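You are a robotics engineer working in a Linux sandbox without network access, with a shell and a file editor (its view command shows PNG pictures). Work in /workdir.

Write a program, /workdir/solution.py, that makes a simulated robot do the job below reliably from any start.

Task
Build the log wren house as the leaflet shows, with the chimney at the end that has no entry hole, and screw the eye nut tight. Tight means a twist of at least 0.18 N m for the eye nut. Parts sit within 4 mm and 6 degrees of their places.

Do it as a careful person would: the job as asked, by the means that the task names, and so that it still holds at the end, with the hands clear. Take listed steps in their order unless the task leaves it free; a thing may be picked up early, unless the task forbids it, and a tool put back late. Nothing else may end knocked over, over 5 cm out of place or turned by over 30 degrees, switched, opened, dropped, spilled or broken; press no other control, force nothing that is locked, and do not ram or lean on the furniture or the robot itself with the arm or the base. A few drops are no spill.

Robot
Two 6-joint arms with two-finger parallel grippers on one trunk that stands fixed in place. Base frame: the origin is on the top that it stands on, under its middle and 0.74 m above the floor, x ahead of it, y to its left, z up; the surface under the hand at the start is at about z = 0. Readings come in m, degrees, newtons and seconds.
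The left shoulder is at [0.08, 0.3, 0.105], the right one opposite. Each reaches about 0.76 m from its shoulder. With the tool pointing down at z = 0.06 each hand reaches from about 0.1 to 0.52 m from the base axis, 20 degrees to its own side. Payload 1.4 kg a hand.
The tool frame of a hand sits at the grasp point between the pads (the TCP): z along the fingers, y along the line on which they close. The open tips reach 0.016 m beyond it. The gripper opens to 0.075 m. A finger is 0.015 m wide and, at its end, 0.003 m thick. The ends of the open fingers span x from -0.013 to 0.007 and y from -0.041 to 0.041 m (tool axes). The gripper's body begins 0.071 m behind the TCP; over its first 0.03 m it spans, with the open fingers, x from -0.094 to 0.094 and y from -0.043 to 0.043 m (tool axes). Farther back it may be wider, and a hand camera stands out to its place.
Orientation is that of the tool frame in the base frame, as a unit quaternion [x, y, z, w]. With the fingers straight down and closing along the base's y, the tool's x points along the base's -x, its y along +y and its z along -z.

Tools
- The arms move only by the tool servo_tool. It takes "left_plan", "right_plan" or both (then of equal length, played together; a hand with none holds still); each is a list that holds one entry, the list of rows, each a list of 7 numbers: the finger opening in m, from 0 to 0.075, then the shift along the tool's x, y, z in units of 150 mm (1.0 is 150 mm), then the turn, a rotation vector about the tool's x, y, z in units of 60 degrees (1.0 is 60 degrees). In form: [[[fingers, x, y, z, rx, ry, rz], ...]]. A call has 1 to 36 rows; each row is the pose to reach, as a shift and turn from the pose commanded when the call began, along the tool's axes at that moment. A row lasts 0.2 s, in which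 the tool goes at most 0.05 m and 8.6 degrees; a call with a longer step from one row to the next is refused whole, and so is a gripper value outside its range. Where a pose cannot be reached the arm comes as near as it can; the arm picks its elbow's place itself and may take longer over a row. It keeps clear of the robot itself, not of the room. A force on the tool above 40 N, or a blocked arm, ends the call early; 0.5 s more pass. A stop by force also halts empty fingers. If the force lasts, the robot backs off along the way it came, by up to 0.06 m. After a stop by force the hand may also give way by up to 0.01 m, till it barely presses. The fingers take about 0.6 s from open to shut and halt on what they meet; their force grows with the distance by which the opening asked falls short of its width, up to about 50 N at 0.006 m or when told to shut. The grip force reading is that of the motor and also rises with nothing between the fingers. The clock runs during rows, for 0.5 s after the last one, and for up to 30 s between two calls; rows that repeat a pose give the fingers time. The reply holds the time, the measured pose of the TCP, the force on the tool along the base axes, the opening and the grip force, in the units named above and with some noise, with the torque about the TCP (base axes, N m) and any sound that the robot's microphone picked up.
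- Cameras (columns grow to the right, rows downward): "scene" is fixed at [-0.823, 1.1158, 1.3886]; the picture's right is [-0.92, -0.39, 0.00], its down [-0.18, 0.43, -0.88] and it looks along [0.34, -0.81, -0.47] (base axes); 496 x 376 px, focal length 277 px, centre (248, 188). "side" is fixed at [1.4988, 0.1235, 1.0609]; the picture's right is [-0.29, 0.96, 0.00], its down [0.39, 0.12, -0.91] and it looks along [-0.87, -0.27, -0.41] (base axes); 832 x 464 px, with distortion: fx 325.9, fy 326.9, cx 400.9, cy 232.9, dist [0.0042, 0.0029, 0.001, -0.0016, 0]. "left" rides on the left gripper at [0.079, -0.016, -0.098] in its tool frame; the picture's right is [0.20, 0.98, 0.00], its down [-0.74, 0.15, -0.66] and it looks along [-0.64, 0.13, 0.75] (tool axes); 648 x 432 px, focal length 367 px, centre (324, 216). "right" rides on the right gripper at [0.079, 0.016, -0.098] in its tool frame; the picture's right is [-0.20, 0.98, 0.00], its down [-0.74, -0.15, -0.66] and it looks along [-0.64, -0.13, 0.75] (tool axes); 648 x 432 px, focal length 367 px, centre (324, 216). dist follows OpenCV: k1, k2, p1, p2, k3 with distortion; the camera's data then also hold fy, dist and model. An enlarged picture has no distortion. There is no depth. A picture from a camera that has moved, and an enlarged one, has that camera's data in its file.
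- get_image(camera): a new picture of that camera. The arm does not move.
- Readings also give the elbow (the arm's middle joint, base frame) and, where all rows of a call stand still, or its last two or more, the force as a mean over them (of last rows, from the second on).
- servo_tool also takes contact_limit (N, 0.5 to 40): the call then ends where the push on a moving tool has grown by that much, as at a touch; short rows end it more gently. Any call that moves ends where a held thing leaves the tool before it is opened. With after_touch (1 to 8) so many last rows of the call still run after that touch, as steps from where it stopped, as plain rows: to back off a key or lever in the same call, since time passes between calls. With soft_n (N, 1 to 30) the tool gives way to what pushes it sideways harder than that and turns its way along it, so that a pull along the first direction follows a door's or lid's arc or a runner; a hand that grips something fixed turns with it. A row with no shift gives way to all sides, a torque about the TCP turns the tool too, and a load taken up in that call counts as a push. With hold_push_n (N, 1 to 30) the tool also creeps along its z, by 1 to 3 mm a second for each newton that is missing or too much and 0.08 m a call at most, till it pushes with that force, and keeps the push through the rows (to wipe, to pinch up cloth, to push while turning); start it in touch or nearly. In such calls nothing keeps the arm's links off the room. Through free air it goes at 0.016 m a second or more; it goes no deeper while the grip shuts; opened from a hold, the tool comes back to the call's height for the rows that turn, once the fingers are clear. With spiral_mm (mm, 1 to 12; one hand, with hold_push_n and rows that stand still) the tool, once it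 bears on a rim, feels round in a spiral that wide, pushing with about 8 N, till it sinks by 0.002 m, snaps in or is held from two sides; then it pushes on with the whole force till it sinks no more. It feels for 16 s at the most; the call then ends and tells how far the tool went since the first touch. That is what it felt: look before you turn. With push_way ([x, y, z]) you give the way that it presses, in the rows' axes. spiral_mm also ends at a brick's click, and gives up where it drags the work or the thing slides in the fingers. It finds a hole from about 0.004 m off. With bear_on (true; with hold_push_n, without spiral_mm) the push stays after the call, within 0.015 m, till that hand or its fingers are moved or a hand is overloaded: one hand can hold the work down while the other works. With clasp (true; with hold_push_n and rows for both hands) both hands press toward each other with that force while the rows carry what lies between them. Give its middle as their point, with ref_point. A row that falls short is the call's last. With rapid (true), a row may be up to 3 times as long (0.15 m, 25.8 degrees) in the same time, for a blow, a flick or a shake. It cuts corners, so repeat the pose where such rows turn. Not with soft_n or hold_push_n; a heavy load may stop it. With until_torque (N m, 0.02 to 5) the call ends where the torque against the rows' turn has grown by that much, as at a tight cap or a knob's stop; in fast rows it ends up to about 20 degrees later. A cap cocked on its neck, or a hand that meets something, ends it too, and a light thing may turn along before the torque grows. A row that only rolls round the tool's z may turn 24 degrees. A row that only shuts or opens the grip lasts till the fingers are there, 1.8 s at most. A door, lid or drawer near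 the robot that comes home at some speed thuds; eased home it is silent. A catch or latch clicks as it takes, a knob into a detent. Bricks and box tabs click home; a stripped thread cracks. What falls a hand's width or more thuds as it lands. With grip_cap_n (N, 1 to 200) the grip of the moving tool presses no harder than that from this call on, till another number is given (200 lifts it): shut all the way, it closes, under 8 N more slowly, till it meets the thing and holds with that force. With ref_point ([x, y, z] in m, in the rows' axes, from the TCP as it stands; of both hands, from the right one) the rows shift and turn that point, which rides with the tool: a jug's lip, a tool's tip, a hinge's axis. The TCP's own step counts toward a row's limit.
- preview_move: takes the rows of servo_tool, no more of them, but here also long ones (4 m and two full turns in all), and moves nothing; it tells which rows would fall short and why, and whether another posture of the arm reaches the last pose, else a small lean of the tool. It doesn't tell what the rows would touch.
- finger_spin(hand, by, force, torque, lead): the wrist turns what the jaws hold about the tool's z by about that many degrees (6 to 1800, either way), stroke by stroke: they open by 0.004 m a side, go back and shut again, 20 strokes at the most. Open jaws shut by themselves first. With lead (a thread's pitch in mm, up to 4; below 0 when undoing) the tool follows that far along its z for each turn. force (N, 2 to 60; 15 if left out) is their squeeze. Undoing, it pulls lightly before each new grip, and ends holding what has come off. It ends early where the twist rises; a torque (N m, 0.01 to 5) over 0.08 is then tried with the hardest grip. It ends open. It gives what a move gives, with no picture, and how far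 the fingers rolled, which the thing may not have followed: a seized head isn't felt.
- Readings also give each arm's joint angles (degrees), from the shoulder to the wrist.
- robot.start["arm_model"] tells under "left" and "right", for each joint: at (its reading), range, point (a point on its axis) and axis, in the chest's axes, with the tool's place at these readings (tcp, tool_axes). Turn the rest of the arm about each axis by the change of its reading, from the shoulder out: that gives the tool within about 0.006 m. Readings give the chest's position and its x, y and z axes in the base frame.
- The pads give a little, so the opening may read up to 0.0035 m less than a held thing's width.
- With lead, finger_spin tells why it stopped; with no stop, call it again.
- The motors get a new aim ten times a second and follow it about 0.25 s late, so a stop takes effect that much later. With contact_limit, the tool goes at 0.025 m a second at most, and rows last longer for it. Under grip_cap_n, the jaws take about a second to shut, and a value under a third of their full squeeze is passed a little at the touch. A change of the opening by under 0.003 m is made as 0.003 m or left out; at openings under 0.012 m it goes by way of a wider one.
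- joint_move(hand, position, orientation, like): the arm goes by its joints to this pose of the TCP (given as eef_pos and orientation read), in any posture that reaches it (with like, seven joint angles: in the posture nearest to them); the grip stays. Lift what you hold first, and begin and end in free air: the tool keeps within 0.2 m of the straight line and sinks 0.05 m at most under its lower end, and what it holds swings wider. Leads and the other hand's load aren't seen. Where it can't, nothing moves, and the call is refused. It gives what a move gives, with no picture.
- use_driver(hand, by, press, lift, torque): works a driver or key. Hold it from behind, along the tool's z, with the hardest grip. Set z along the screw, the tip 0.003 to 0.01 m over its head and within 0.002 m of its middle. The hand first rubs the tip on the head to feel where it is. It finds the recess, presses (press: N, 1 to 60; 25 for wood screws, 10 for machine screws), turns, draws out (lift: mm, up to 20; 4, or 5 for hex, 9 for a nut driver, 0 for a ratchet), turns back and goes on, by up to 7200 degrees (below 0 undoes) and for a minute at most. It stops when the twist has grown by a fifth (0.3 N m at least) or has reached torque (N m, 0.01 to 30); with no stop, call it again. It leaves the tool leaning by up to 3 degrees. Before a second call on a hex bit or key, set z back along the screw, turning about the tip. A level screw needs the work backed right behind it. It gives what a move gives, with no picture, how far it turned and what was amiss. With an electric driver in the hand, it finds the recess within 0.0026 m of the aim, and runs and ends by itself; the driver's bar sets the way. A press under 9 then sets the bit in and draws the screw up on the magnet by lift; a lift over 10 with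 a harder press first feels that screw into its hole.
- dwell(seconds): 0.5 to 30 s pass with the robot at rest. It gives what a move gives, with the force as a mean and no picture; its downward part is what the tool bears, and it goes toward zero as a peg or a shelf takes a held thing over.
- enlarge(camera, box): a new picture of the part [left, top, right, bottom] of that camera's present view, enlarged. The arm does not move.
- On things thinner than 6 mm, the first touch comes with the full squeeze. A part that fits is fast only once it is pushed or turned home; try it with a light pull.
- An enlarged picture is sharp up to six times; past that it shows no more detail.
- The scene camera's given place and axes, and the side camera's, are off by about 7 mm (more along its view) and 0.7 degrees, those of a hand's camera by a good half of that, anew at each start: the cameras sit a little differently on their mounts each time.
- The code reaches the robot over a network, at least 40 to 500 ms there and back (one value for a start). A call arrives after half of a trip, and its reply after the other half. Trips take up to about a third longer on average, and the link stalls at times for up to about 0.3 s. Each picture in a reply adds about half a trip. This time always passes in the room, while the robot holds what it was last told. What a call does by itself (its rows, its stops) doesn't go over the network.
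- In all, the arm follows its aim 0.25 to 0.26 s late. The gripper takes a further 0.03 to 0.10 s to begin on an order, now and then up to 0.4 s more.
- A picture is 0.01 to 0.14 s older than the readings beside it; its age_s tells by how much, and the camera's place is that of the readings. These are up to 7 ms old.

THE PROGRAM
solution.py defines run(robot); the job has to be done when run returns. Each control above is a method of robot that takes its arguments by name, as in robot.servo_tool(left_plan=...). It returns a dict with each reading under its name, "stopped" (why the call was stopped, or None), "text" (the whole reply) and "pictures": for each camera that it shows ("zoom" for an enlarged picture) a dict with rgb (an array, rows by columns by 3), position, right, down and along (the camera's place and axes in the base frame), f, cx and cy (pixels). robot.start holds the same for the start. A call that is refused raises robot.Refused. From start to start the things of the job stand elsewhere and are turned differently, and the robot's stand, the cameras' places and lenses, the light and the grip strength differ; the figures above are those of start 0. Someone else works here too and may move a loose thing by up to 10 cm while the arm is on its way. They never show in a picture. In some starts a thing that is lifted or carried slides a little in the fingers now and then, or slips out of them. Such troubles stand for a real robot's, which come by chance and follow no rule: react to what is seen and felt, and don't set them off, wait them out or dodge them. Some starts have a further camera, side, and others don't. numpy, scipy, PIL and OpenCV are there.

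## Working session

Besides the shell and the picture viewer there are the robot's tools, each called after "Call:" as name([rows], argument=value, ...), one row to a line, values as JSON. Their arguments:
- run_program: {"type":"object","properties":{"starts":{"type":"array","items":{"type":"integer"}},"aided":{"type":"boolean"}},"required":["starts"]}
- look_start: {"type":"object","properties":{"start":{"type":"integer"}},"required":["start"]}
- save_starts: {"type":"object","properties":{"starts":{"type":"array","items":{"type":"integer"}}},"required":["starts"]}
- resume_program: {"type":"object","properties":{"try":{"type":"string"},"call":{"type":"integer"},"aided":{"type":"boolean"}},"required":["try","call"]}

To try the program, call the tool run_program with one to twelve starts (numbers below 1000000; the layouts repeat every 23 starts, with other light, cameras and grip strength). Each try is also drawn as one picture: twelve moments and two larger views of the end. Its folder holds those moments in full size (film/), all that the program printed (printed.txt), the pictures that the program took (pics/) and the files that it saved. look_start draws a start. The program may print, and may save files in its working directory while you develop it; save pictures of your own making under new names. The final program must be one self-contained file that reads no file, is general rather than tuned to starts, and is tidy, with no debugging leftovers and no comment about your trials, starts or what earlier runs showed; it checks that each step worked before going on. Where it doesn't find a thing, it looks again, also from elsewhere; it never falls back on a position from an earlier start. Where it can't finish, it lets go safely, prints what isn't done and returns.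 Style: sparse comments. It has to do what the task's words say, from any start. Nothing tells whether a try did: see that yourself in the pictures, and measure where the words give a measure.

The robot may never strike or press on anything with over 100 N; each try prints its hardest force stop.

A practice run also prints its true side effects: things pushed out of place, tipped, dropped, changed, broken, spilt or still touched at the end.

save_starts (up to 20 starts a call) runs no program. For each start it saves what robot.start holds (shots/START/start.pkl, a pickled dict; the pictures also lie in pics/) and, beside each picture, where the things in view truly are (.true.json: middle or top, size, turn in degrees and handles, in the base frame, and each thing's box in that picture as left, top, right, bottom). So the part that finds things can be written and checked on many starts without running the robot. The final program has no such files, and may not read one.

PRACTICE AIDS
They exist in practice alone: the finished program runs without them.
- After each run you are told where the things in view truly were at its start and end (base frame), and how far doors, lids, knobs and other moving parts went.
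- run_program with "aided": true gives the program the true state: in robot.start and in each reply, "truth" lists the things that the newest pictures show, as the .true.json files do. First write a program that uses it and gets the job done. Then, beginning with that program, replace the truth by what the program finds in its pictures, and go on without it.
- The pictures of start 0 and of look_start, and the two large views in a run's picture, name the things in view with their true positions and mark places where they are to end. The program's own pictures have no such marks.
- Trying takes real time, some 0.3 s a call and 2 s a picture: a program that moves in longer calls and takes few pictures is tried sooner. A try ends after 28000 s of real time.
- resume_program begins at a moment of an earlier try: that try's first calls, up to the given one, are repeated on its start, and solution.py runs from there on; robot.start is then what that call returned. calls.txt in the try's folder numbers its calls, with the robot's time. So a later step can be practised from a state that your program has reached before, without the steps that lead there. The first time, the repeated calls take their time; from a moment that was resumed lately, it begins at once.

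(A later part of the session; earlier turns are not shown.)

```bash
cd /workdir; cat src/g_task.py
```

```text
# ---------------------------------------------------------------- grasps

def pinches(width, points, leans, turns=(0, 180), rolls=(0,), sides=(0,), depth=7, best=0, extra=0, spare=16):
    """Grasps of a part (mm, degrees) from some of its sides; one that comes in rolled rights the part as it shuts."""
    for point, side, yaw, lean, roll in itertools.product(points, sides, turns, leans, rolls):
        G = frame(DOWN @ about(1, lean * DEG)) @ shift(-MM, 0, (depth - 14) * MM)
        at = shift(np.array(point) * MM) @ turn(EX * side * DEG) @ flat(0, 0, yaw * DEG)
        cost = extra + abs(lean) / 30 + abs(roll) / 5 + abs(point[0] * math.cos(yaw * DEG) + best) / 30
        openings = np.minimum((width + spare + np.array([0, 0.7 * abs(roll)])) * MM, OPEN)
        yield at @ G, at @ turn(EX * roll * DEG) @ G, cost, width * MM, *openings


def wedge_pinches():
    """A gable that lies on its face is taken between its foot and a slope."""
    for end, side in itertools.product((1, -1), (90, -90)):
        yaw = 90 - end * 90 - end * side / 90 * 17.5
        yield from pinches(50.6, [(26 * end, 0, 22.5)], WIDE, [yaw], ROLLS, [side], depth=4, extra=3)


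class Hold:
    """How deep a kind of part sits in its place, from how high it is lowered, and its grasps.

    Only those of the first group serve to fit it; the others are for moving it about."""

    def __init__(self, engage, rise, fitting, *others):
        self.engage, self.rise, fitting = engage * MM, rise * MM, list(fitting)
        columns = map(np.array, zip(*itertools.chain(fitting, *others)))
        self.grasps, self.reaches, self.costs, self.widths, self.releases, self.openings = columns
        self.unfit = np.where(np.arange(len(self.costs)) < len(fitting), 0, np.inf)
        self.rolled = np.where(np.abs(self.grasps - self.reaches).max((1, 2)) < 1e-9, 0, np.inf)


def along(xs, y=0, z=0):
    return [(s * x, y, z) for x in xs for s in ((1, -1) if x else (1,))]


LIFT = 45 * MM
STEEP, WIDE, FOUR, ROLLS = range(-30, 31, 10), range(-42, 43, 7), (0, 90, 180, 270), (0, 8, -8, 16, -16, 24, -24)
LEVEL = [s * lean for s in (1, -1) for lean in range(83, 133, 7)]
GABLE_HOLD = Hold(5.5, 34, pinches(20.5, [(0, 0, 50), *along([16], z=44)], WIDE, rolls=ROLLS), wedge_pinches())
HOLDS = dict(
    log=Hold(5.4, 28, pinches(20.7, along([0, 12, 26]), STEEP, best=12),
             pinches(21, along([0, 30, 73]), WIDE[::2], rolls=(0, 15, -15), sides=(0, 45, -45, 90, -90), depth=5, extra=2)),
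    plain=GABLE_HOLD, entry=GABLE_HOLD,
    roof=Hold(11, 26, pinches(13.5, along([0, 18], z=16), STEEP),
              pinches(13.5, along([0, 30], z=16), WIDE, rolls=ROLLS[:5], extra=3),
              *[pinches(5.6, along([0, 70], 45 * s, 2.8), range(-60, 61, 15), sides=[-90 * s], extra=3) for s in (1, -1)]),
    ridge=Hold(22, 42, pinches(41.2, along([0, 15, 35, 60], z=12), WIDE),
               pinches(9.7, [(58, 0, 27)], WIDE, FOUR, depth=4, extra=7),
               pinches(41.2, along([0, 35, 70], z=7), WIDE, rolls=ROLLS[:5], sides=(0, 180), extra=3),
               *[pinches(19.1, along([0, 35], 15 * s, 9.5), WIDE, rolls=ROLLS[:5], sides=[-90 * s], extra=3) for s in (1, -1)]),
    chimney=Hold(12, 28, pinches(24.3, [(0, 0, 22)], WIDE, FOUR),
                 pinches(24.3, [(0, 0, 22)], [49, 56, -49, -56] + LEVEL, FOUR, depth=5, extra=1),
                 pinches(24.3, [(0, 0, 7)], LEVEL, FOUR, depth=3, extra=3)),
    nut=Hold(4.4, 25, pinches(21, [(0, 0, 3)], (-83, -88), (90, 270), depth=3.5, spare=28),
             pinches(21, [(0, 0, 4.5)], [-69, -76, 69, 76] + LEVEL, (90, 270), depth=4),
             pinches(33, [(0, 0, 26.45)], WIDE[::2], (60, 90, 120, 240, 270, 300), sides=(90, -90), depth=2.5, extra=6),
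             pinches(6.2, [(0, 0, 38)], WIDE, depth=5, extra=4)))


# ---------------------------------------------------------------- choosing how to move a part

class Planner(Survey):
    doubt = 0.0

    def rate(self, arm, body, tools, rise, opening, care=1):
        """Cost of having the tool at these poses and risen from them; infinite where the arm or the room forbids."""
        Q = arm.model.joints(tools), arm.model.joints(shift(rise) @ tools)
        free = np.minimum(leeway(arm.side, Q[0]), leeway(arm.side, Q[1]))
        cost, i = np.full(len(free), np.inf), np.flatnonzero(free > 1.5 * DEG)
        if len(i):
            room = np.minimum(*[self.room(arm, q[i], opening, skip=[body], alone=True) for q in Q])
            strain = 1.5 * np.exp(-free[i] / (5 * DEG)) + 0.15 * np.abs(Q[0][i, 5]) + 2 * np.maximum(0, 55 * DEG - Q[0][i, 2])
            cost[i] = np.where(room > 0.5 * MM, care * strain + 3 * np.exp(-np.abs(room) / (2.5 * MM)), np.inf)
        return cost

    def taking(self, arm, body, pose, further):
        """Cost of each grasp for taking a part up from a pose, added to its further cost."""
        hold = HOLDS[body.kind]
        cost = further + hold.costs + self.random.random(len(hold.costs)) * self.doubt
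        for opening in np.unique(hold.openings[np.isfinite(cost)]):
            i = (hold.openings == opening) & np.isfinite(cost)
            cost[i] += self.rate(arm, body, pose @ hold.reaches[i], LIFT * EZ, opening)
        return cost

    def setting(self, arm, body, pose, rise, further, care=1):
        """Cost of each grasp for setting a part down at a pose, added to its further cost."""
        hold = HOLDS[body.kind]
        cost = further + np.zeros(len(hold.costs))
        for opening in np.unique(hold.releases[np.isfinite(cost)]):
            i = (hold.releases == opening) & np.isfinite(cost)
            grasps, each = np.unique(hold.grasps[i], axis=0, return_inverse=True)
            cost[i] += self.rate(arm, body, pose @ grasps, rise, opening, care)[each.ravel()]
        return cost

    def elbow_room(self, body, poses):
        """How far a part at these poses stays from where the house will stand; a small one needs more."""
        points = put(inv(self.base.pose) @ poses, body.shape.balls[::2])
        return SHAPES["site"].distance(points, 0.1).min(-1) - (43 * MM if body.shape.radius < 0.05 else 0)

    def spots(self, body, count, lying=None):
        """Poses in which a part can lie on a free patch of the table."""
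        x, y, yaw = self.random.uniform((0.12, -0.34, -math.pi), (0.52, 0.34, math.pi), (40 * count, 3)).T
        poses = flat(x, y, yaw) @ resting(body.kind, *(lying or RESTS[body.kind][0]))
        points = put(poses, body.shape.balls[::2])
        room = np.minimum(self.table.sides(points[..., 1]).min(1) - 0.03, self.elbow_room(body, poses))
        for other in self.standing() + self.fixtures:
            if other is not body:
                room = np.minimum(room, other.shape.distance(put(inv(other.pose), points), 0.04).min(1))
        order = np.argsort(-np.minimum(room, 0.035), kind="stable")[:count]
        return poses[order[room[order] > 12 * MM]]

    def meeting(self, giver, body, start, end, count=30000):
        """The best way for a hand to pass a part to the other one: its cost, both grasps and the part's pose."""
        hold, taker, back = HOLDS[body.kind], self.arms[-giver.side], shift(0, 0, -LIFT)
        if not (np.isfinite(start).any() and np.isfinite(end).any()):
            return np.inf, None, None, None
        g, k = (self.random.choice(len(c), count, p=unit(np.exp(-c / 5)) ** 2) for c in (start, end))
        poses = frame(Rotation.from_quat(self.random.normal(size=(count, 4))).as_matrix(),
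                      self.random.uniform((0.2, -0.2, 0.12), (0.46, 0.2, 0.3), (count, 3)))
        Q = np.array([arm.model.joints(poses @ hold.grasps[i] @ T) for arm, i in ((giver, g), (taker, k))
                      for T in (np.eye(4), back)])
        free = np.minimum(leeway(giver.side, Q[:2]), leeway(taker.side, Q[2:])).min(0)
        cost, best = start[g] + end[k] + 3 * np.exp(-free / (8 * DEG)), (np.inf, None, None, None)
        for i in np.flatnonzero(free > 5 * DEG)[:500]:
            if cost[i] < best[0]:
                wide = hold.releases[g[i]], hold.openings[k[i]]
                (a, ra), (b, rb) = giver.balls(Q[:2, i], wide[0]), taker.balls(Q[2:, i], wide[1])
                clear = min(apart(a, ra, b[0], rb).min(), apart(b, rb, a[0], ra).min())
                total = cost[i] + 6 * math.exp(-abs(clear) / (8 * MM))
                if clear > 5 * MM and total < best[0] and all(
                        self.room(arm, q, w, put(inv(hold.grasps[j]), body.shape.balls), [body], True).min() > 1.5 * ROOM
                        for arm, q, w, j in ((giver, Q[:2, i], wide[0], g[i]), (taker, Q[2:, i], wide[1], k[i]))):
                    best = total, g[i], k[i], poses[i]
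        return best

    def plan(self, parts, aims, aside=False):
        """The best part, arm and grasp, the other hand's grasp and meeting place if need be, and where to take it.

        That is one of the aims, or a spot from which they are easier to get to."""
        hold, arms, plans = HOLDS[parts[0].kind], list(self.arms.values()), [(np.inf,)]
        goals = {arm: [(aim, self.setting(arm, parts[0], aim(), hold.rise * aim()[:3, 2], hold.unfit, 2)) for aim in aims]
                 for arm in arms}
        ends = {arm: np.min([cost for _, cost in goals[arm]], axis=0) if aims else hold.unfit for arm in arms}

        def cheapest(options, k):
            return min(options, key=lambda option: option[1][k])[0]

        for body, arm in itertools.product([] if aside else parts, arms):
            cost = self.taking(arm, body, body.pose, ends[arm])
            plans.append((cost.min(), body, arm, cost.argmin(), None, cheapest(goals[arm], cost.argmin())))
        for body in parts if min(p[0] for p in plans) > 9 else ():
            starts = {arm: self.taking(arm, body, body.pose, 0) for arm in arms}
            onward = {arm: [] if aside else list(goals[arm]) for arm in arms}
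            for spot in self.spots(body, 60) if np.isfinite(list(starts.values())).any() else ():
                later = min(self.taking(arm, body, spot, end).min() for arm, end in ends.items())
                for arm, start in starts.items() if later < np.inf else ():
                    cost = 0.5 * self.setting(arm, body, spot, LIFT * EZ, np.where(start < np.inf, 0, hold.unfit)) + later + 2
                    onward[arm].append((spot, cost + 4))
                    cost = cost + 0.5 * start
                    plans.append((cost.min(), body, arm, cost.argmin(), None, spot))
            for giver, taker in (arms, arms[::-1]) if min(p[0] for p in plans) > 18 else ():
                end = np.min([cost for _, cost in onward[taker]] + [hold.unfit + np.inf], axis=0) + hold.costs + hold.rolled
                cost, g, k, pose = self.meeting(giver, body, starts[giver], end)
                if cost < np.inf:
                    plans.append((0.5 * cost + 12, body, giver, g, (k, pose), cheapest(onward[taker], k)))
        best = min(plans, key=lambda p: p[0])
        note("log", "cost", best[0])
        if best[0] == np.inf:
            raise Setback(f"no grasp takes the {parts[0].kind} to its place")
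        return best[1:]


# ---------------------------------------------------------------- handling parts

class Hands(Planner):
    def park(self, arm):
        self.travel(arm, arm.model.joints(frame(DOWN, (0.27, 0.36 * arm.side, 0.14))))

    def go(self, arm, T, width=None):
        """Travels to a pose; the other arm makes way if it has to."""
        goal = arm.model.joints(T)
        if leeway(arm.side, goal) < -4 * DEG:
            raise Setback("a pose is out of reach")
        room, alone = (self.room(arm, goal[None], OPEN, arm.load(), alone=alone)[0] for alone in (False, True))
        if room < min(alone, 2 * ROOM):
            self.park(self.arms[-arm.side])
        try:
            self.travel(arm, goal, width)
        except NoWay:
            self.park(self.arms[-arm.side])
            self.travel(arm, goal, width)

    def clasp(self, arm, body, k, pose, way):
        """Comes in along a way and shuts the fingers on a part; gives its pose in the hand, or None on a miss."""
        hold = HOLDS[body.kind]
        tool = pose @ hold.reaches[k]
        self.grip(arm, hold.openings[k])
        self.line(arm, shift(8 * MM * way) @ tool, step=15 * MM, hold=1)
        arm.learn()
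        self.line(arm, tool, step=4 * MM, hold=1)
        held = inv(arm.pose()) @ tool @ inv(hold.grasps[k])
        self.grip(arm, 0.0, hold=1)
        note("log", "grip", body.kind, arm.opening * 1e3, (held - inv(hold.grasps[k]))[:3, 3] * 1e3)
        if abs(arm.opening + MM - hold.widths[k]) < 4 * MM + 0.05 * hold.widths[k]:
            return held
        self.grip(arm, hold.openings[k])
        self.line(arm, shift(LIFT * way) @ tool, step=12 * MM, hold=1)
        return None

    def regard(self, arm):
        """Finds how a part has come to sit in the hand."""
        body, view, tries = arm.held, self.shoot(arm, self.stances()), []
        for attempt in range(12):
            slide = self.random.normal(size=6) * (6 * MM, 0, 3 * MM, 0, 12 * DEG, 0) * min(attempt, 1)
            guess = Body(body.kind, nudge(slide) @ body.pose, arm.side)
            guess.pinch(3, 4)
            others = [b for b in self.bodies if b is not body]
            tries.append((agreement(fit([view], [guess], [guess.var], others, (6, 2.5, 1.2))), guess.pose))
            if tries[-1][0] > 0.6:
                break
        score, pose = max(tries, key=lambda t: t[0])
        body.set(pose if score > 0.4 else body.pose)
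        note("measure", self, [view], [body], [], {body: score})

    def pick(self, arm, body, k):
        self.go(arm, shift(LIFT * EZ) @ body.pose @ HOLDS[body.kind].reaches[k], OPEN)
        before = body.pose
        if self.review(arm)[1].get(body, 0) < 0.45 or gap(before, body.pose)[0] > 9 * MM:
            self.lose(body)
        if self.lead is not None:
            raise Setback("a part is not where it was")
        held = self.clasp(arm, body, k, body.pose, EZ)
        if held is None:
            self.lose(body)
            raise Setback("the grip missed")
        arm.take(body, k, held)
        self.line(arm, shift(LIFT * EZ) @ arm.pose(arm.goal), step=15 * MM, hold=1)
        arm.learn(0.1)
        self.regard(arm)

    def hand_over(self, giver, k, pose):
        body, taker, back = giver.held, self.arms[-giver.side], shift(0, 0, -LIFT)
        hold = HOLDS[body.kind]
        self.go(giver, pose @ hold.grasps[giver.grasp])
        self.regard(giver)
        hover = taker.model.joints(giver.pose() @ body.pose @ hold.grasps[k] @ back)
        if leeway(taker.side, hover) < 0:
            raise Setback("the hands cannot meet")
        self.travel(taker, hover, OPEN)
        body.loosen(4, 2.5)
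        if self.measure([self.shoot(taker, self.stances())], [body], reaches=(9, 5, 2.5, 1.2))[body] < 0.45:
            raise Setback("the other hand does not see the part")
        held = self.clasp(taker, body, k, giver.pose() @ body.pose, -taker.pose()[:3, 2])
        if held is None:
            raise Setback("the other hand missed the part")
        giver.held = None
        taker.take(body, k, held)
        self.grip(giver, hold.releases[giver.grasp], hold=2)
        self.line(giver, giver.pose(giver.goal) @ back, step=10 * MM, hold=1)
        self.park(giver)
        self.regard(taker)

    def release(self, arm, rise):
        body, pose = arm.held, arm.pose()
        arm.let_go()
        self.line(arm, pose, width=HOLDS[body.kind].releases[arm.grasp], hold=3)
        self.line(arm, shift(rise) @ pose, step=12 * MM, hold=2)
        arm.learn(0.1)

    def set_down(self, arm, spot):
        body = arm.held
        self.go(arm, shift(LIFT * EZ) @ spot @ inv(body.pose))
        self.review(arm)
        self.regard(arm)
        self.line(arm, *[shift(0, 0, z * MM) @ spot @ inv(body.pose) for z in (8, -3)], step=8 * MM, hold=1)
        self.release(arm, LIFT * EZ)
        body.set(spot)
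        self.review(arm)

    def unload(self, arm):
        """Lays a held part on the table in whatever way its grasp allows."""
        body = arm.held
        only = np.where(np.arange(len(HOLDS[body.kind].costs)) == arm.grasp, 0, np.inf)
        for roll, pitch in RESTS[body.kind]:
            spots = [T for s in (1, -1) for T in self.spots(body, 30, (s * roll, pitch))]
            costs = [self.setting(arm, body, T, LIFT * EZ, only).min() for T in spots]
            if np.isfinite(costs).any():
                return self.set_down(arm, spots[np.argmin(costs + self.random.random(len(costs)) * self.doubt)])
        raise Setback(f"there is no room to lay the {body.kind} down")

    def recover(self):
        """Gets both hands empty and clear of things after a setback."""
        for arm in self.arms.values():
            if arm.held is not None and arm.slipped:
                body = arm.held
                arm.let_go()
                self.lose(body)
            if arm.held is None and arm.width < 0.02:
                self.grip(arm, max(float(arm.opening) + 16 * MM, 0.036), hold=2)
        for arm in sorted(self.arms.values(), key=lambda a: a.held is not None):
            if self.room(arm, arm.q[None], arm.opening, arm.load())[0] < ROOM:
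                self.withdraw(arm, 30 * MM)
        for arm in self.arms.values():
            if arm.held is not None:
                self.regard(arm)
                self.unload(arm)
```

```bash
cd /workdir; cat src/h_house.py
```

```text
# ---------------------------------------------------------------- building

COURSE, NUT_ON_ROD = 11.48 * MM, 175.6 * MM
STEPS = ["the walls"] * 12 + ["the gables"] * 2 + ["the roof boards"] * 2 + ["the ridge", "the chimney", "the eye nut"]


class Builder(Hands):
    def marks(self):
        """The house so far, each part free to have shifted within its play."""
        for body in self.built:
            body.loosen([0.5, 0.5, 0.15], [0.6 if body.kind in ("plain", "entry") else 0.15, 0.15, 0.3])
        self.base.loosen([0.5, 0.5, 0.01], [0.01, 0.01, 0.2])
        return [self.cleats, self.base, *self.built]

    def inspect(self, arm, body, touching=False):
        """Where both cameras show a part to be among those of the house, and how sure that is."""
        other, stances = self.arms[-arm.side], self.stances(0.35 if touching else 0.1)
        points = put(body.state(stances)[0], body.shape.balls)
        views = [self.shoot(arm, stances), self.shoot(other, stances, np.r_[points, points - 25 * MM * EZ])]
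        score = self.measure(views, [body], self.marks(), (4, 2.2, 1.2), learn=not touching)[body]
        return body.state(stances)[0], score

    def watch(self, arm, body, keep=True):
        """Has the other hand's camera look at a part from the side."""
        points = put(body.state(self.stances())[0], body.shape.balls)
        near = 0.16 + 0.7 * body.shape.radius
        return any(self.face(self.arms[-arm.side], points, (near, near + more), rise, [body], keep)
                   for more, rise in ((0.1, (12, 40)), (0.2, (0, 60))))

    def lower(self, arm, target):
        """Rehearses the way down until it ends right over the place, then presses on; tells if the hand sank."""
        body = arm.held
        engage = HOLDS[body.kind].engage

        def tool(height):
            return target @ shift(*-self.drift, height) @ inv(body.pose)

        def error():
            return (inv(target) @ arm.pose() @ body.pose)[:3, 3]

        for _ in range(3):
            self.line(arm, tool(engage + 12 * MM), tool(engage + 2 * MM), step=5 * MM, hold=1)
            miss = error()[:2]
            note("log", "  rehearse", error() * 1e3, rotvec(inv(target) @ arm.pose() @ body.pose) / DEG, (arm.q - arm.goal) / DEG, self.drift * 1e3)
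            if np.abs(miss).max() < 0.8 * MM:
                break
            self.rehearsals = min(self.rehearsals + 1, 3)
            self.drift = self.drift + miss / (self.rehearsals + 0.5)
        self.line(arm, tool(engage - 10 * MM), step=4 * MM, hold=1)
        note("log", "  peck", error() * 1e3, rotvec(inv(target) @ arm.pose() @ body.pose) / DEG, (arm.q - arm.goal) / DEG)
        if error()[2] > engage - (2.5 if engage < 6 * MM else 5) * MM:
            return False
        if engage > 6 * MM:
            self.line(arm, tool(-5 * MM), step=4 * MM, hold=1)
            note("log", "  down", error() * 1e3)
        return True

    def sits(self, body, T, target, allowance=0.0):
        """Whether both ends of a part at T are in their place; the limit eases a little after setbacks."""
        ends = np.outer((1, -1), EX) * min(0.055, body.shape.high[0]) * (body.kind != "nut")
        miss = put(inv(target) @ T, ends) - ends
        angle = math.acos(min(T[:3, 2] @ target[:3, 2], 1)) if body.kind == "nut" else gap(T, target)[1]
        note("log", "  misfit", miss.ravel() * 1e3, rotvec(inv(target) @ T) / DEG)
        worst = max(np.abs(miss * (1.3, 1.3, 1.5)).max() / MM, 0.7 * angle / DEG)
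        return worst < 3.3 + allowance + min(0.3 * self.doubt, 1.5)

    def place(self, arm, aim):
        body, target = arm.held, aim()
        rise = HOLDS[body.kind].rise * target[:3, 2]
        self.go(arm, shift(rise) @ target @ inv(body.pose))
        self.drift, self.rehearsals = np.zeros(2), 0
        for attempt in range(12):
            if attempt % 4 == 0:
                self.watch(arm, body, keep=not attempt)
            body.pinch(2.5, 3)
            if self.inspect(arm, body)[1] < 0.5:
                self.regard(arm)
                body.pinch(2.5, 3)
                self.inspect(arm, body)
            offset = min(max(attempt - 2, 0) * 0.3, 1.5) * MM * about(2, 2.4 * attempt)[0]
            if self.lower(arm, aim() @ shift(offset)):
                body.pinch(2, 3)
                if self.sits(body, self.inspect(arm, body, touching=True)[0], aim(), 0.3):
                    break
            hover = shift(0.8 * rise) @ aim() @ inv(body.pose)
            self.line(arm, shift(0.8 * rise) @ arm.pose(), hover, step=8 * MM, hold=2)
            arm.learn(0.1)
        else:
            self.shaken = True
            raise Setback(f"the {body.kind} would not go in")
        body.askew = True
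        self.release(arm, rise)
        for look in range(3):
            body.set(aim(), 1.5, 1.5)
            T, score = self.inspect(arm, body)
            note("log", "PLACED", body.kind, attempt, score, body.pose[:3, 3] * 1e3)
            if self.sits(body, T, aim()) and score > 0.4:
                return self.accept(body, aim)
            self.watch(arm, body, keep=False)
        if score < 0.5:
            self.lose(body)
        raise Setback(f"the {body.kind} does not sit")

    def accept(self, body, aim):
        body.askew, body.aim, self.doubt = False, aim, 0.0
        self.built.append(body)

    def wall(self, course, sign, flip):
        """Place of a log or gable: by the plan, drawn toward the notches of the logs below."""
        spot = (sign * 0.055, 0, math.pi / 2 + flip) if course % 2 else (0, sign * 0.055, flip)
        T = self.base.pose @ flat(*spot, DIM["sill_z"] * MM + min(course, 6) * COURSE)
        if course == 1:
            return T
        notches = np.array([put(inv(T) @ b.pose, (s * 0.055, 0, 0)) for s in (1, -1)
                            for b in self.built[2 * course - 4:2 * course - 2]])
        a, b = (notches[norm(notches[:, :2] - (s * 0.055, 0)).argmin()] for s in (1, -1))
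        return T @ flat(*(0.7 * (a + b)[:2] / 2), 0.7 * (a - b)[1] / 0.11)

    def slope(self, sign, flip):
        """Place of a roof board, on the gables' pegs."""
        pitch = math.atan2(DIM["apex"] - DIM["eave"], DIM["gable_l"])
        feet = [put(turn(EY * s * pitch), EX * s * DIM["peg_s"] * MM) + EZ * DIM["apex"] * MM for s in (1, -1)]
        gables = sorted(self.built[12:14], key=lambda b: b.pose[0, 3])
        near, far = (max(put(b.pose, feet), key=lambda p: sign * p[1]) for b in gables)
        heading = math.atan2((far - near)[1], (far - near)[0])
        return flat(*((near + far) / 2)[:2], heading, (near + far)[2] / 2) @ turn(-EX * sign * pitch) @ flat(0, 0, flip)

    def crest(self):
        near, far = sorted((put(b.pose, EZ * DIM["apex"] * MM) for b in self.built[12:14]), key=lambda p: p[0])
        heading = math.atan2((far - near)[1], (far - near)[0])
        return flat(*self.base.pose[:2, 3], heading, (near + far)[2] / 2 + (9.1 - DIM["ridge_v"]) * MM)

    def flue(self, yaw):
        return self.built[16].pose @ flat(DIM["stub_x"] * MM, 0, yaw, DIM["ridge_h"] * MM)

    def rod(self, yaw):
        return self.base.pose @ flat(0, 0, yaw, NUT_ON_ROD)

    def vacancies(self, n):
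        """What the leaflet asks for after n parts: kinds of part, each with a function that gives its place."""
        flips = (0, math.pi)
        if n < 14:
            wanted = [("log" if n < 12 else "plain" if s > 0 else "entry", partial(self.wall, n // 2 + 1, s, f))
                      for s in (1, -1) for f in flips]
        elif n < 16:
            wanted = [("roof", partial(self.slope, s, f)) for s in (1, -1) for f in flips]
        elif n == 16:
            wanted = [("ridge", self.crest)]
        elif n == 17:
            wanted = [("chimney", partial(self.flue, yaw * DEG)) for yaw in FOUR]
        else:
            wanted = [("nut", partial(self.rod, yaw * DEG)) for yaw in range(0, 360, 15)]
        return [(kind, aim) for kind, aim in wanted if all(gap(aim(), b.pose)[0] > 9 * MM for b in self.built[-1:])]

    def audit(self):
        """Looks the house over from both sides; what has come out of place is taken off the list of built parts."""
        points, views = put(self.built[-1].pose, self.built[-1].shape.balls), []
        points = np.r_[points, 2 * self.base.pose[:3, 3] * (1, 1, 0) + points * (-1, -1, 1)]
        for _ in range(2):
            views += self.glance(points, (0.24, 0.34), (25, 60), views)
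        top = self.built[-4:]
        for body in top:
            body.loosen(2, 2)
        edges = fit(views, top, [b.var for b in top], [b for b in self.bodies if b not in top], (5, 2.5, 1.2)) if views else []
        note("measure", self, views, top, [], {b: agreement(edges, b) for b in top})
        gone = [b for b in top if agreement(edges, b) < 0.35 and sum(e.count for e in edges if e.body is b) > 80]
        moved = [b for b in top if b.kind != "nut" and not self.sits(b, b.pose, b.aim(), 2.0)]
        if gone or moved:
            first = min(map(self.built.index, gone + moved))
            for body in self.built[first:]:
                body.askew = True
            del self.built[first:]
        for body in gone:
            self.lose(body)
        self.shaken = False

    def move(self, parts, aims, aside=False):
        body, arm, k, meeting, goal = self.plan(parts, aims, aside)
        note("plan", self, body, arm, k, goal, meeting)
        self.pick(arm, body, k)
        if meeting is not None:
            self.hand_over(arm, *meeting)
            arm = self.arms[-arm.side]
        if callable(goal):
            self.place(arm, goal)
        else:
            self.set_down(arm, goal)

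    def advance(self):
        """Takes one more part to its place, or a step nearer to it."""
        if self.missing and (self.lead is not None or self.doubt):
            self.search()
        if self.shaken and self.built:
            return self.audit()
        wanted, loose = self.vacancies(len(self.built)), self.loose()
        astray = sorted((b for b in loose if b.askew), key=lambda b: put(b.pose, b.shape.middle)[2])
        for body, (kind, aim) in itertools.product(astray, wanted):
            if body.kind == kind and self.sits(body, body.pose, aim()):
                return self.accept(body, aim)
        if astray:
            aims = [aim for kind, aim in wanted if kind == astray[-1].kind and len(astray) == 1]
            return self.move(astray[-1:], aims, aside=not aims)
        cramped = [b for b in loose if b.kind == "nut" and self.elbow_room(b, b.pose) < 8 * MM]
        if cramped and len(self.built) in (6, 8, 10) and not self.doubt:
            return self.move(cramped, [aim for _, aim in self.vacancies(18)], aside=True)
        kinds = [kind for kind, _ in wanted if any(b.kind == kind for b in loose)]
        if not kinds:
            raise Setback(f"no {wanted[0][0]} is to be found")
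        kind = kinds[int(self.doubt) % 2 * -1]
        self.move([b for b in loose if b.kind == kind], [aim for w, aim in wanted if w == kind])


# ---------------------------------------------------------------- the eye nut

EYE_TOP, FORK_END = 39.9 * MM, 108 * DEG
TIGHT, TIGHT_READING = 0.33, 0.45
EYE_GRASPS = Hold(0, 25, pinches(6.2, [(0, 0, DIM["ring_z"])], (-60, -50, -40, 40, 50, 60), depth=3, spare=18))


class Job(Builder):
    tight, upset, setbacks = False, False, 0

    def play_left(self, nut):
        """The gap between the nut and the ridge."""
        return nut.pose[2, 3] - put(self.built[16].pose, EZ * DIM["ridge_h"] * MM)[2]

    def sight_nut(self, arm, nut, sure=True):
        """Finds the nut's height and heading; it tries other headings where the expected one fits badly."""
        stances, others, tries = self.stances(0.2), [b for b in self.bodies if b is not nut], []
        view = self.shoot(arm, stances, put(nut.pose, box(70, 70, (-20, 55)) * MM))
        for yaw in np.array([0, 20, -20, 40, -40, 60, -60, 80, -80]) * DEG:
            guess = Body("nut", nut.pose @ flat(0, 0, yaw))
            guess.loosen([1.5, 1.5, 1], [0.5, 0.5, 10])
            tries.append((agreement(fit([view], [guess], [guess.var], others, (4, 2.2, 1.2))), guess.pose))
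            if sure and tries[-1][0] > 0.65:
                break
        score, pose = max(tries, key=lambda t: t[0])
        nut.set(flat(*pose[:2, 3], yaw_of(pose), pose[2, 3]))
        note("measure", self, [view], [nut], [], {nut: score})
        note("log", "NUT seen", nut.pose[:3, 3] * 1e3, yaw_of(nut.pose) / DEG, "gap", self.play_left(nut) * 1e3, len(tries))
        if score < 0.4:
            self.shaken = True
            raise Setback("the nut is not seen on its rod")

    def fork(self, arm, nut, rolls, lift=0.0):
        """Tool poses astride the top of the eye, leaning outward no more than the wrist needs."""
        top = shift(nut.pose[:3, 3] + (EYE_TOP + lift) * EZ) @ flat(0, 0, self.bearing(arm, nut))
        T = top @ frame(about(1, -np.arange(0, 36, 0.25) * DEG) @ DOWN) @ flat(0, 0, np.reshape(rolls, (-1, 1)))
        T = T @ shift(3 * MM, 0, -3 * MM)
        return T[np.arange(len(T)), (leeway(arm.side, arm.model.joints(T)) > 2 * DEG).argmax(1)]

    def bearing(self, arm, nut):
        return math.atan2(nut.pose[1, 3] - 0.3 * arm.side, nut.pose[0, 3] - 0.06)

    def run_down(self, nut):
        """Twirls the nut down its thread between half-open fingers until it resists."""
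        arm, hover = self.arms[1 if nut.pose[1, 3] > 0 else -1], 22 * MM

        def aligned():
            return wrap(self.bearing(arm, nut) - yaw_of(nut.pose) + FORK_END - math.pi / 2, math.pi) - FORK_END + math.pi / 2

        def sweep(a, b):
            rolls = np.linspace(a, b, int(abs(b - a) / (6.5 * DEG)) + 2)
            self.play(arm, arm.joints(self.fork(arm, nut, rolls)), hold=1)

        self.park(self.arms[-arm.side])
        roll = aligned()
        self.go(arm, self.fork(arm, nut, roll, hover)[0], 0.046)
        self.sight_nut(arm, nut, sure=False)
        self.line(arm, self.fork(arm, nut, roll)[0], step=8 * MM, hold=1)
        resists = False
        for _ in range(20):
            sweep(roll, aligned())
            self.grip(arm, 0.012, hold=2)
            for start, roll in itertools.pairwise(np.linspace(aligned(), FORK_END, 3)):
                sweep(start, roll)
                resists = arm.squeeze > 4.5
                note("log", "NUT fork", roll / DEG, arm.squeeze, arm.torque)
                if resists:
                    break
            nut.set(flat(*nut.pose[:2, 3], self.bearing(arm, nut) - roll + 15 * DEG, nut.pose[2, 3] - 0.4 * MM))
            self.grip(arm, 0.046, hold=1)
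            self.sight_nut(arm, nut)
            if resists:
                break
        self.line(arm, self.fork(arm, nut, roll, hover)[0], step=8 * MM, hold=1)

    def wrench(self, nut):
        """One stroke with a firm grip on the eye; tells if the twist came up to tight."""
        up, steps, choices = shift(EYE_GRASPS.rise * EZ), flat(0, 0, np.arange(10, -150, -10) * DEG), []
        for arm, (G, cost) in itertools.product(self.arms.values(), zip(EYE_GRASPS.grasps, EYE_GRASPS.costs)):
            free = np.isfinite(self.rate(arm, nut, nut.pose @ steps @ G, up[:3, 3], EYE_GRASPS.openings[0]))
            count = np.argmin(np.r_[free, False])
            choices.append((count - cost / 2 - self.random.random() * self.doubt, count, arm, G))
        _, count, arm, G = max(choices, key=lambda c: c[0])
        if count < 4:
            raise Setback("the eye nut is out of reach")
        self.park(self.arms[-arm.side])
        self.go(arm, up @ nut.pose @ steps[0] @ G, EYE_GRASPS.openings[0])
        self.sight_nut(arm, nut, sure=False)
        self.line(arm, up @ nut.pose @ steps[0] @ G, up @ nut.pose @ G, step=8 * MM, hold=1)
        wanted = max(arm.torque[2] + TIGHT, TIGHT_READING)
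        note("log", "NUT idle", arm.name, count, arm.torque)
        self.line(arm, nut.pose @ G, step=6 * MM, hold=1)
        self.grip(arm, 0.0, hold=1)
        gripped, tight = 3.5 * MM < arm.opening < 8 * MM, False
        start, held = nut.pose, inv(arm.pose()) @ nut.pose
        for step in steps[2:count] if gripped else ():
            self.line(arm, start @ step @ G, step=8 * MM, hold=1)
            nut.set(flat(*start[:2, 3], yaw_of(arm.pose() @ held), start[2, 3]))
            twist = arm.torque[2]
            note("log", "NUT turn", yaw_of(step) / DEG, yaw_of(inv(start) @ nut.pose) / DEG, arm.torque, arm.opening * 1e3)
            if twist > wanted - 0.03:
                self.call("dwell", seconds=0.5)
                tight = (twist + arm.torque[2]) / 2 > wanted
                note("log", "NUT dwell", arm.torque)
                if tight:
                    break
        self.grip(arm, EYE_GRASPS.openings[0], hold=1)
        self.line(arm, up @ nut.pose @ G, step=8 * MM, hold=1)
        self.sight_nut(arm, nut)
        return tight

    def screw(self):
        nut = self.built[-1]
        if self.play_left(nut) > 1.5 * MM:
            self.run_down(nut)
        for _ in range(8):
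            if self.wrench(nut):
                self.tight = self.play_left(nut) < 2 * MM
                break
        if not self.tight:
            raise Setback("the eye nut does not come tight")

    def work(self):
        """Goes on to the end, starting afresh after each setback until too many come in a row."""
        while not self.tight:
            try:
                if self.upset:
                    self.recover()
                    self.upset = False
                if not self.ready:
                    self.survey()
                elif len(self.built) < len(STEPS) or self.shaken:
                    self.advance()
                else:
                    self.screw()
                note("checkpoint", self)
            except (Setback, self.robot.Refused) as trouble:
                note("log", "SETBACK", trouble)
                self.upset, self.doubt, self.setbacks = True, self.doubt + 1, self.setbacks + 1
                if self.doubt > 10 or self.setbacks > 45:
                    raise

    def finish(self):
        """Lets go of what is held and takes both hands away from the house."""
        for step in (self.recover, *[partial(self.park, arm) for arm in self.arms.values()] * 2):
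            try:
                step()
            except (Setback, self.robot.Refused) as trouble:
                print("While clearing the hands:", trouble)


def run(robot):
    job = Job(robot)
    try:
        job.work()
    except (Setback, robot.Refused) as trouble:
        print("Stopped:", trouble)
    job.finish()
    undone = [*dict.fromkeys(STEPS[len(job.built):]), *([] if job.tight else ["tightening the eye nut"])]
    print("Not done: " + ", ".join(undone) if undone else "The house is built and the eye nut is tight.")
```

```bash
cd /workdir; cat dev/mk.py dev/lib.py dev/mech.py dev/fake.py; cat dev/guard.py dev/guardfit.py; cat /tmp/g2.py; ls -la /tmp/*.pkl
```

```text
"""mk.py NAME [body]: dev solution.py on a snapshot of src."""
import sys,shutil
name=sys.argv[1];shutil.rmtree(f'/workdir/snap/{name}',ignore_errors=True);shutil.copytree('/workdir/src',f'/workdir/snap/{name}')
body=sys.argv[2] if len(sys.argv)>2 else 'lib.run(robot)'
open('/workdir/solution.py','w').write(f'''import sys,os;sys.path.insert(0,'/workdir/dev');os.environ['SRC']='/workdir/snap/{name}'
import lib
from lib import *
def run(robot):
    begin(robot)
    try:
        {body}
    except Exception: say(traceback.format_exc())
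''')
import os
os.environ['OMP_NUM_THREADS']=os.environ['OPENBLAS_NUM_THREADS']='1'
import glob,pickle,sys,time,copy,traceback
STATE=dict(calls=0,fits=0,log=None,clock=0,save=False)
def fmt(a):
    return ' '.join(f'{x:.2f}' if isinstance(x,(float,np.floating)) or (isinstance(x,np.ndarray) and x.ndim==0) else str(x) for x in a)
def say(*a):
    t=f"[{STATE['calls']} {STATE['clock']:.0f}s] "+fmt(a)
    if STATE['log']:print(t,file=STATE['log'],flush=True)
    else:print(t)
def note(what,*a):
    if what=='call':
        STATE['calls']+=1;STATE['clock']=a[2].get('clock',STATE['clock']);STATE['reply']=a[2] if 'clock' in a[2] else STATE.get('reply')
        if 'truth' in a[2]:STATE['truth']=a[2]['truth']
        if a[2].get('stopped'):say('STOPPED',a[0],a[2]['stopped'])
        for l in a[2].get('text','').split('\n'):
            if l and not l.startswith(('clock','left_','right_','chest','head pan','left joints','right joints','stops so far','stopped in row')) and 'clock' in a[2]:say('  TEXT',l[:200])
    elif what=='log':
        if not str(a[0]).startswith(('  guess','   settle','sight','fingers')) or STATE['calls']>45:say(*a)
    elif what=='plan':
        job,b,arm,k,aim,meeting=a;G=HOLDS[b.kind].reaches[k];T=aim() if callable(aim) else aim;job.robot.shut=HOLDS[b.kind].widths[k]-.001
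        if meeting:say('RELAY',b.kind,arm.name,meeting[1][:3,3]*1e3,rotvec(meeting[1])/DEG,meeting[0],HOLDS[b.kind].grasps[meeting[0]][:3,3]*1e3)
        say('PLAN' if callable(aim) else 'DETOUR',len(job.built),b.kind,b.pose[:3,3],arm.name,G[:3,3]*1e3,'lean',math.acos(-G[2,2])/DEG,'roll',math.asin(G[2,1])/DEG,T[:3,3]*1e3,arm.model.joints(T@HOLDS[b.kind].grasps[k])/DEG)
    elif what=='checkpoint':
        if STATE['save']:checkpoint(a[0])
    elif what=='search':
        if STATE['save']:dump((a[0],pack(a[1]),STATE.get('truth')),f"search{STATE['calls']}.pkl")
    elif what=='views':
        if STATE['save']:dump(a,'survey.pkl')
    elif what=='measure':
        rig,views,loose,marks,scores=a;STATE['fits']+=1;k=STATE['calls']
        say(' fit',*[f"{b.kind} {scores[b]:.2f} d={b.var.x[:3]*1e3} {b.var.x[3:]/DEG}" for b in loose[:2]],'|'+' '.join(f'{scores[b]:.2f}' for b in loose[2:]),*([f'marks {np.mean([scores[b] for b in marks]):.2f}']+[f'{views[0].stances[v.side].slack.x/DEG}' for v in views[:2]] if marks else []))
        if STATE['save']:
            dump((pack(views),loose,marks,rig.bodies),f'fit{k}.pkl')
def pack(views):
    W=[]
    for v in views:
        w=copy.copy(v);w.rgb=cv2.imencode('.jpg',v.rgb,[cv2.IMWRITE_JPEG_QUALITY,96])[1];W.append(w)
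    return W
def unpack(W):
    for w in W:w.rgb=cv2.imdecode(w.rgb,1)
    return W
for _f in sorted(glob.glob(os.environ.get('SRC','/workdir/src')+'/*.py')):
    exec(compile(open(_f).read(),_f,'exec'))
sys.path.insert(0,'/workdir/dev')
from sheet import sheet
np.set_printoptions(precision=2,suppress=True,linewidth=200)
class P(pickle.Pickler):
    def persistent_id(s,o):
        if isinstance(o,Shape):return next(k for k,v in SHAPES.items() if v is o)
        if o is STATE.get('robot',s) or type(o).__name__=='Fake':return 'robot'
        if getattr(o,'__name__','')=='<lambda>':return 'robot'
class U(pickle.Unpickler):
    def persistent_load(s,k):return STATE.get('robot') if k=='robot' else SHAPES[k]
def dump(o,f):
    with open(f,'wb') as h:P(h).dump(o)
def undump(f):return U(open(f,'rb')).load()
def loadfit(run,k):
    W,loose,marks,bodies=undump(glob.glob(f'/workdir/runs/{run}*')[0]+f'/fit{k}.pkl')
    for w in W:w.rgb=cv2.imdecode(w.rgb,1)
    return W,loose,marks,bodies
def begin(robot):STATE.update(robot=robot,log=open('log.txt','w'),save=True)
def checkpoint(job):dump((job,STATE['calls']),f"ck{STATE['calls']}.pkl");say('CHECKPOINT cpu',time.process_time())
def restore(run,k):
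    job,STATE['calls']=undump(glob.glob(f'/workdir/runs/{run}*')[0]+f'/ck{k}.pkl');return job
def draw(view,bodies,others=(),up=1,edges=None):
    im=cv2.resize(view.rgb,None,fx=up,fy=up,interpolation=cv2.INTER_CUBIC) if up!=1 else view.rgb.copy()
    bl=Blockers(view,[*bodies,*others])
    for b in bodies:
        e=Edges(view,b,bl,1.2*MM,limit=2000)
        if not e.count: continue
        a=e.agreement()
        for p,k in zip((e.uv+.5)*up-.5,a):
            cv2.circle(im,tuple(np.round(p*16).astype(int).tolist()),12,(0,255,0) if k>.3 else (0,120,255),-1,cv2.LINE_AA,4)
    return im
def readq(side,r):
    a=np.delete(r[('left','right')[side<0]+'_joint angles'],2)*DEG
    return np.array([-side*a[0],a[1],a[2],a[3],side*(a[4]-math.pi/2),-side*a[5]])
def known1(job):
    for s,x in pickle.load(open('/workdir/dev/cal1f.pkl','rb')).items():job.arms[s].model.var.x=x
    job.bodies=[Body(k,p) for k,p in pickle.load(open('/workdir/dev/scene1.pkl','rb'))[0]]
    job.fixtures.append(Body('leaflet',flat(.6028,.055,-3.7*DEG)))
from lib import *
from fake import Fake
def fakeify(job,F):
    job.robot=F
    for a in job.arms.values():F.T[a.side]=forward(a.side,a.aim)[0];F.w[a.side]=a.width
    job.measure=lambda v,l,*a,**k:{b:1 for b in l};job.review=lambda v:(None,{b:1 for b in job.bodies});job.sits=lambda b,T,t,*a:gap(T,t)[0]<.012 and gap(T,t)[1]<.2
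    job.regard=lambda a:0
    clasp=job.clasp
    def c(arm,body,k,*a):F.shut=HOLDS[body.kind].widths[k]-.001;return clasp(arm,body,k,*a)
    job.clasp=c
    def sight(arm,nut,sure=True):F.shut=.0053;F.sq=job.play_left(nut)<.0006
    job.sight_nut=sight;F.sq=0;F.squeeze=lambda:9*F.sq;F.twist=lambda:.5*(F.sq and min(F.w.values())<.006 and np.random.random()<.3)
    return job
def dry(s):
    job=Job(Fake());j,V=undump(f'/tmp/boot{s}.pkl')
    for k in job.arms:job.arms[k].model=j.arms[k].model
    job.bodies,job.base,job.cleats,job.table=j.bodies,j.base,j.cleats,j.table
    for b in job.bodies:b.askew=False
    job.fixtures+=[Body("easel", b.pose) for b in job.bodies if b.kind == "leaflet"];job.tell_gables(V);job.ready=True
    return fakeify(job,job.robot)
if __name__=='__main__':
    for s in sys.argv[1:]:
        job=dry(s);job.work();job.finish();say('cpu',time.process_time())
from lib import *
class Fake:
    """Kinematic stand-in for dry runs."""
    class Refused(Exception):pass
    def __init__(s):
        s.T={1:frame(DOWN,(.4,.297,.13)),-1:frame(DOWN,(.4,-.297,.13))};s.w={1:.075,-1:.075};s.t=0;s.start=s.reply();s.job=None
    def twist(s):return 0
    def squeeze(s):return 0
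    def reply(s):
        r=dict(clock=s.t,stopped=None,text='')
        for k,n in((1,'left'),(-1,'right')):
            q=inverse(k,s.T[k])/DEG
            r.update({n+'_joint angles':np.insert(q*(-k,1,1,1,k,-k)+(0,0,0,0,90,0),2,0),n+'_eef_pos':s.T[k][:3,3],n+'_orientation':Rotation.from_matrix(s.T[k][:3,:3]).as_quat(),n+'_grip_width':s.w[k],n+'_ft_torque':[0,0,s.twist()],n+'_grip_force':s.squeeze()})
        return r
    def servo_tool(s,**kw):
        for k,n in((1,'left'),(-1,'right')):
            if n+'_plan' in kw:
                T0=s.T[k];rows=kw[n+'_plan'][0];assert len(rows)<=36
                for r in rows:
                    T=T0@frame(rot(np.array(r[4:])*60*DEG),np.array(r[1:4])*.15);d,a=gap(T,s.T[k]);assert d<.05 and a<8.6*DEG,(d,a/DEG);s.T[k]=T
                    s.w[k]=r[0] if r[0]>0 else s.closing(k)
                s.t+=.2*len(rows)+.8
        return s.reply()
    def closing(s,k):return getattr(s,'shut',.02)
    def joint_move(s,hand,position,orientation,like):
        s.T[1 if hand=='left' else -1]=frame(Rotation.from_quat(orientation).as_matrix(),position);s.t+=1;return s.reply()
    def get_image(s,camera):return dict(pictures={camera:dict(rgb=np.zeros((432,648,3),np.uint8),f=366.9,cx=324,cy=216)})
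    def enlarge(s,camera,box):return dict(pictures=dict(zoom=dict(rgb=np.zeros((432,648,3),np.uint8),f=366.9,cx=324,cy=216)))
    def dwell(s,seconds):s.t+=seconds;return s.reply()
from lib import *
def parts(job,arm,Q,opening):
    """clearances to mast, other column, other arm"""
    c,r=arm.balls(Q,opening);o=job.arms[-arm.side];oc,orr=o.balls(o.q,o.opening)
    mast=(SHAPES['stand'].distance(c,r+.2)-r)[:,:-3].min(1)
    col=apart(c,r,np.array([(0.06,0.3*o.side,z) for z in (.04,.1)]),.055).min(1)
    oth=apart(c,r,oc,orr).min(1)
    return mast,col,oth
def experiment(job,plan):
    job.fixtures.append(Body('unseen',np.eye(4)));R=np.random.default_rng(1);out=[]
    arm,other=job.arms[1],job.arms[-1]
    for which,count,where in plan:
        job.travel(arm,arm.model.joints(frame(DOWN,(.27,.36,.14))))
        if where is None:goal=other.model.joints(frame(DOWN,(.27,-.36,.14)))
        else:
            while True:
                T=frame(Rotation.random(random_state=R).as_matrix(),R.uniform((.2,-.1,.2),(.42,.05,.3)));goal=other.model.joints(T)
                if T[2,2]<.2 and leeway(-1,goal)>8*DEG and job.room(other,goal[None],OPEN)[0]>.02:break
        job.travel(other,goal,OPEN if R.random()<.5 else .022)
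        if where is None:job.travel(arm,arm.model.joints(frame(DOWN,(.25,.12,.14))))
        job.sync(arm);done=0
        while done<count:
            n=400
            lo,hi=[((0,-.2,.01),(.3,.25,.25)),((.05,-.33,.01),(.28,-.1,.2)),((.1,-.25,.05),(.5,.2,.35))][which]
            T=frame(Rotation.random(n,random_state=R).as_matrix(),R.uniform(lo,hi,(n,3)));T=T[T[:,2,2]<(-.5 if which<2 else .4)]
            T0=frame(t=unit(R.normal(size=(len(T),3)))*.085)@T
            Q,Q0=inverse(1,T),inverse(1,T0);ok=(leeway(1,Q)>3*DEG)&(leeway(1,Q0)>3*DEG);Q,Q0,T,T0=Q[ok],Q0[ok],T[ok],T0[ok]
            if not len(Q):continue
            w=OPEN if R.random()<.5 else .036
            a,b=np.array(parts(job,arm,Q,w)),np.array(parts(job,arm,Q0,w))
            ok=(a[which]<-.005)&(b.min(0)>.035)&(fold_gap(1,*forward(1,Q)[:2])>.01)&(fold_gap(1,*forward(1,Q0)[:2])>.01)
            for i in np.flatnonzero(ok)[:3]:
                P=np.array([blend(T0[i],T[i],t) for t in np.linspace(0,1,35)])
                S=inv(forward(1,arm.aim)[0])@P
                rows=np.c_[np.full(len(S),w),S[:,:3,3]/.15,Rotation.from_matrix(S[:,:3,:3]).as_rotvec()/(60*DEG)]
                try:r=job.robot.preview_move(left_plan=[rows.tolist()])
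                except job.robot.Refused as e:say('refused',e);done+=1;continue
                out.append((which,P,w,other.q.copy(),float(other.opening),r['text']));done+=1
                if done<3:say(r['text'][:900])
        pickle.dump(out,open('guard.pkl','wb'));say('done',which,len(out))
from lib import *
from fake import Fake
import re,guard
G=pickle.load(open('/workdir/runs/035_start0/guard.pkl','rb'));job=Job(Fake());arm,o=job.arms[1],job.arms[-1]
D=[]
for which,P,w,qo,wo,text in G:
    m=re.search(r'\(row (\d+): ([^;]*);(?: short by ([\d.]+) m)?',text)
    if not m:D.append((which,'free',P[-1],w,qo,wo,P));continue
    k=int(m[1])-1
    if k<3:continue
    T=blend(P[0],P[-1],k/34-float(m[3])/.085)
    D.append((which,m[2],T,w,qo,wo,P))
pickle.dump(D,open('/tmp/guardD.pkl','wb'))
import collections
print(collections.Counter((d[0],d[1]) for d in D))
names=['finger']*(2*len(FINGER_BALLS))+['palm']*len(PALM_BALLS)+['wr']*4+['back','cam']+['stalk']*7+['motor','motor2','wrist','elbow']+['fore']*4+['upper']*3
for which,why in((0,"the arm would meet the robot's body"),(1,'the arm would meet the other arm'),(2,'the arm would meet the other arm'),(0,'free'),(1,'free'),(2,'free')):
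    by=collections.defaultdict(list)
    for d in D:
        if d[0]!=which or d[1]!=why:continue
        o.q,o.opening=d[4],d[5];q=inverse(1,d[2])[None];c,r=arm.balls(q,d[3]);c=c[0]
        if which==0:g=SHAPES['stand'].distance(c,r+.2)-r;g[-3:]=1;key=names[g.argmin()]
        elif which==1:g=apart(c,r,np.array([(0.06,-0.3,z) for z in (.04,.1)]),.055);key=names[g.argmin()]
        else:
            oc,orr=o.balls(o.q,o.opening);M=norm(c[:,None]-oc)-r[:,None]-orr;i,j=np.unravel_index(M.argmin(),M.shape);g=M;key='-'.join(sorted((names[i],names[j])))
        by[key].append(g.min()*1e3)
    print(which,why)
    for k,v in sorted(by.items()):
        if len(v)>3 or (why!='free' and max(v)>10):print('   ',k,len(v),np.percentile(v,[0,25,50,75,100]).round())
import sys;sys.path.insert(0,'/workdir/dev')
from lib import *
D=pickle.load(open('/tmp/guardD.pkl','rb'))
def hand(T,core,side=1):
    core=(core-T[:3,3])@T[:3,:3]/MM
    boxes=((-81,-61,-200),(5,61,-47)),((-5,-43,-60),(5,43,11))
    return np.array([norm(core-np.clip(core,*b)) for b in boxes]+[norm(core-(81,-16*side,-108))-17]),core
zs=np.arange(0,.6,.005)
for title,sel,axis in (('mast',lambda d:"body" in d[1],np.c_[0*zs,0*zs,zs]),('col',lambda d:d[0]==1 and 'other' in d[1],np.c_[0*zs+.06,0*zs-.3,zs][:22])):
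    rows=[]
    for d in D:
        if not sel(d):continue
        g,c=hand(d[2],axis);i,j=np.unravel_index(g.argmin(),g.shape);rows.append((i,axis[j,2]*1e3,g.min(),*c[j],d[3]*1e3))
    rows=np.array(sorted(rows));print(title)
    for i in range(3):
        r=rows[rows[:,0]==i]
        for lo,hi in ((0,30),(30,70),(70,101),(101,150),(150,600)):
            s=r[(r[:,1]>=lo)&(r[:,1]<hi)]
            if len(s):print(' part',i,'z',lo,hi,len(s),np.sort(s[:,2]).round().astype(int)[::max(1,len(s)//12)],int(s[:,2].max()))
rows=[]
for d in D:
    if d[0]==0 and d[1]=='free':
        g,c=hand(d[2],np.c_[0*zs,0*zs,zs]);i,j=np.unravel_index(g.argmin(),g.shape);rows.append((int(g.min()),int(i),int(zs[j]*1e3)))
print(sorted(rows)[:30])
-rw-r--r-- 1 agent agent     9388 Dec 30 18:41 /tmp/D.pkl
-rw-r--r-- 1 agent agent 13523587 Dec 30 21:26 /tmp/boot0.pkl
-rw-r--r-- 1 agent agent 13523587 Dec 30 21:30 /tmp/boot10.pkl
-rw-r--r-- 1 agent agent 13523585 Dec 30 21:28 /tmp/boot13.pkl
-rw-r--r-- 1 agent agent 13523586 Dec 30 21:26 /tmp/boot2.pkl
-rw-r--r-- 1 agent agent 13523585 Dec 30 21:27 /tmp/boot4.pkl
-rw-r--r-- 1 agent agent 13523584 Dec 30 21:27 /tmp/boot7.pkl
-rw-r--r-- 1 agent agent 15184673 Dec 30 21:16 /tmp/cal0.pkl
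-rw-r--r-- 1 agent agent 15184675 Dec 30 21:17 /tmp/cal10.pkl
-rw-r--r-- 1 agent agent 15184674 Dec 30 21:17 /tmp/cal13.pkl
-rw-r--r-- 1 agent agent 15184674 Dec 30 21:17 /tmp/cal2.pkl
-rw-r--r-- 1 agent agent 15184675 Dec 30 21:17 /tmp/cal4.pkl
-rw-r--r-- 1 agent agent 15184675 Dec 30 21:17 /tmp/cal7.pkl
-rw-r--r-- 1 agent agent    47544 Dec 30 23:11 /tmp/dry0.pkl
-rw-r--r-- 1 agent agent    47544 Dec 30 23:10 /tmp/dry13.pkl
-rw-r--r-- 1 agent agent    47543 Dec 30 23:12 /tmp/dry2.pkl
-rw-r--r-- 1 agent agent    47544 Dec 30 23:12 /tmp/dry4.pkl
-rw-r--r-- 1 agent agent    47543 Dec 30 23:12 /tmp/dry7.pkl
-rw-r--r-- 1 agent agent  3243867 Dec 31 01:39 /tmp/guardD.pkl
-rw-r--r-- 1 agent agent 15183417 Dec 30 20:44 /tmp/survey.pkl
```

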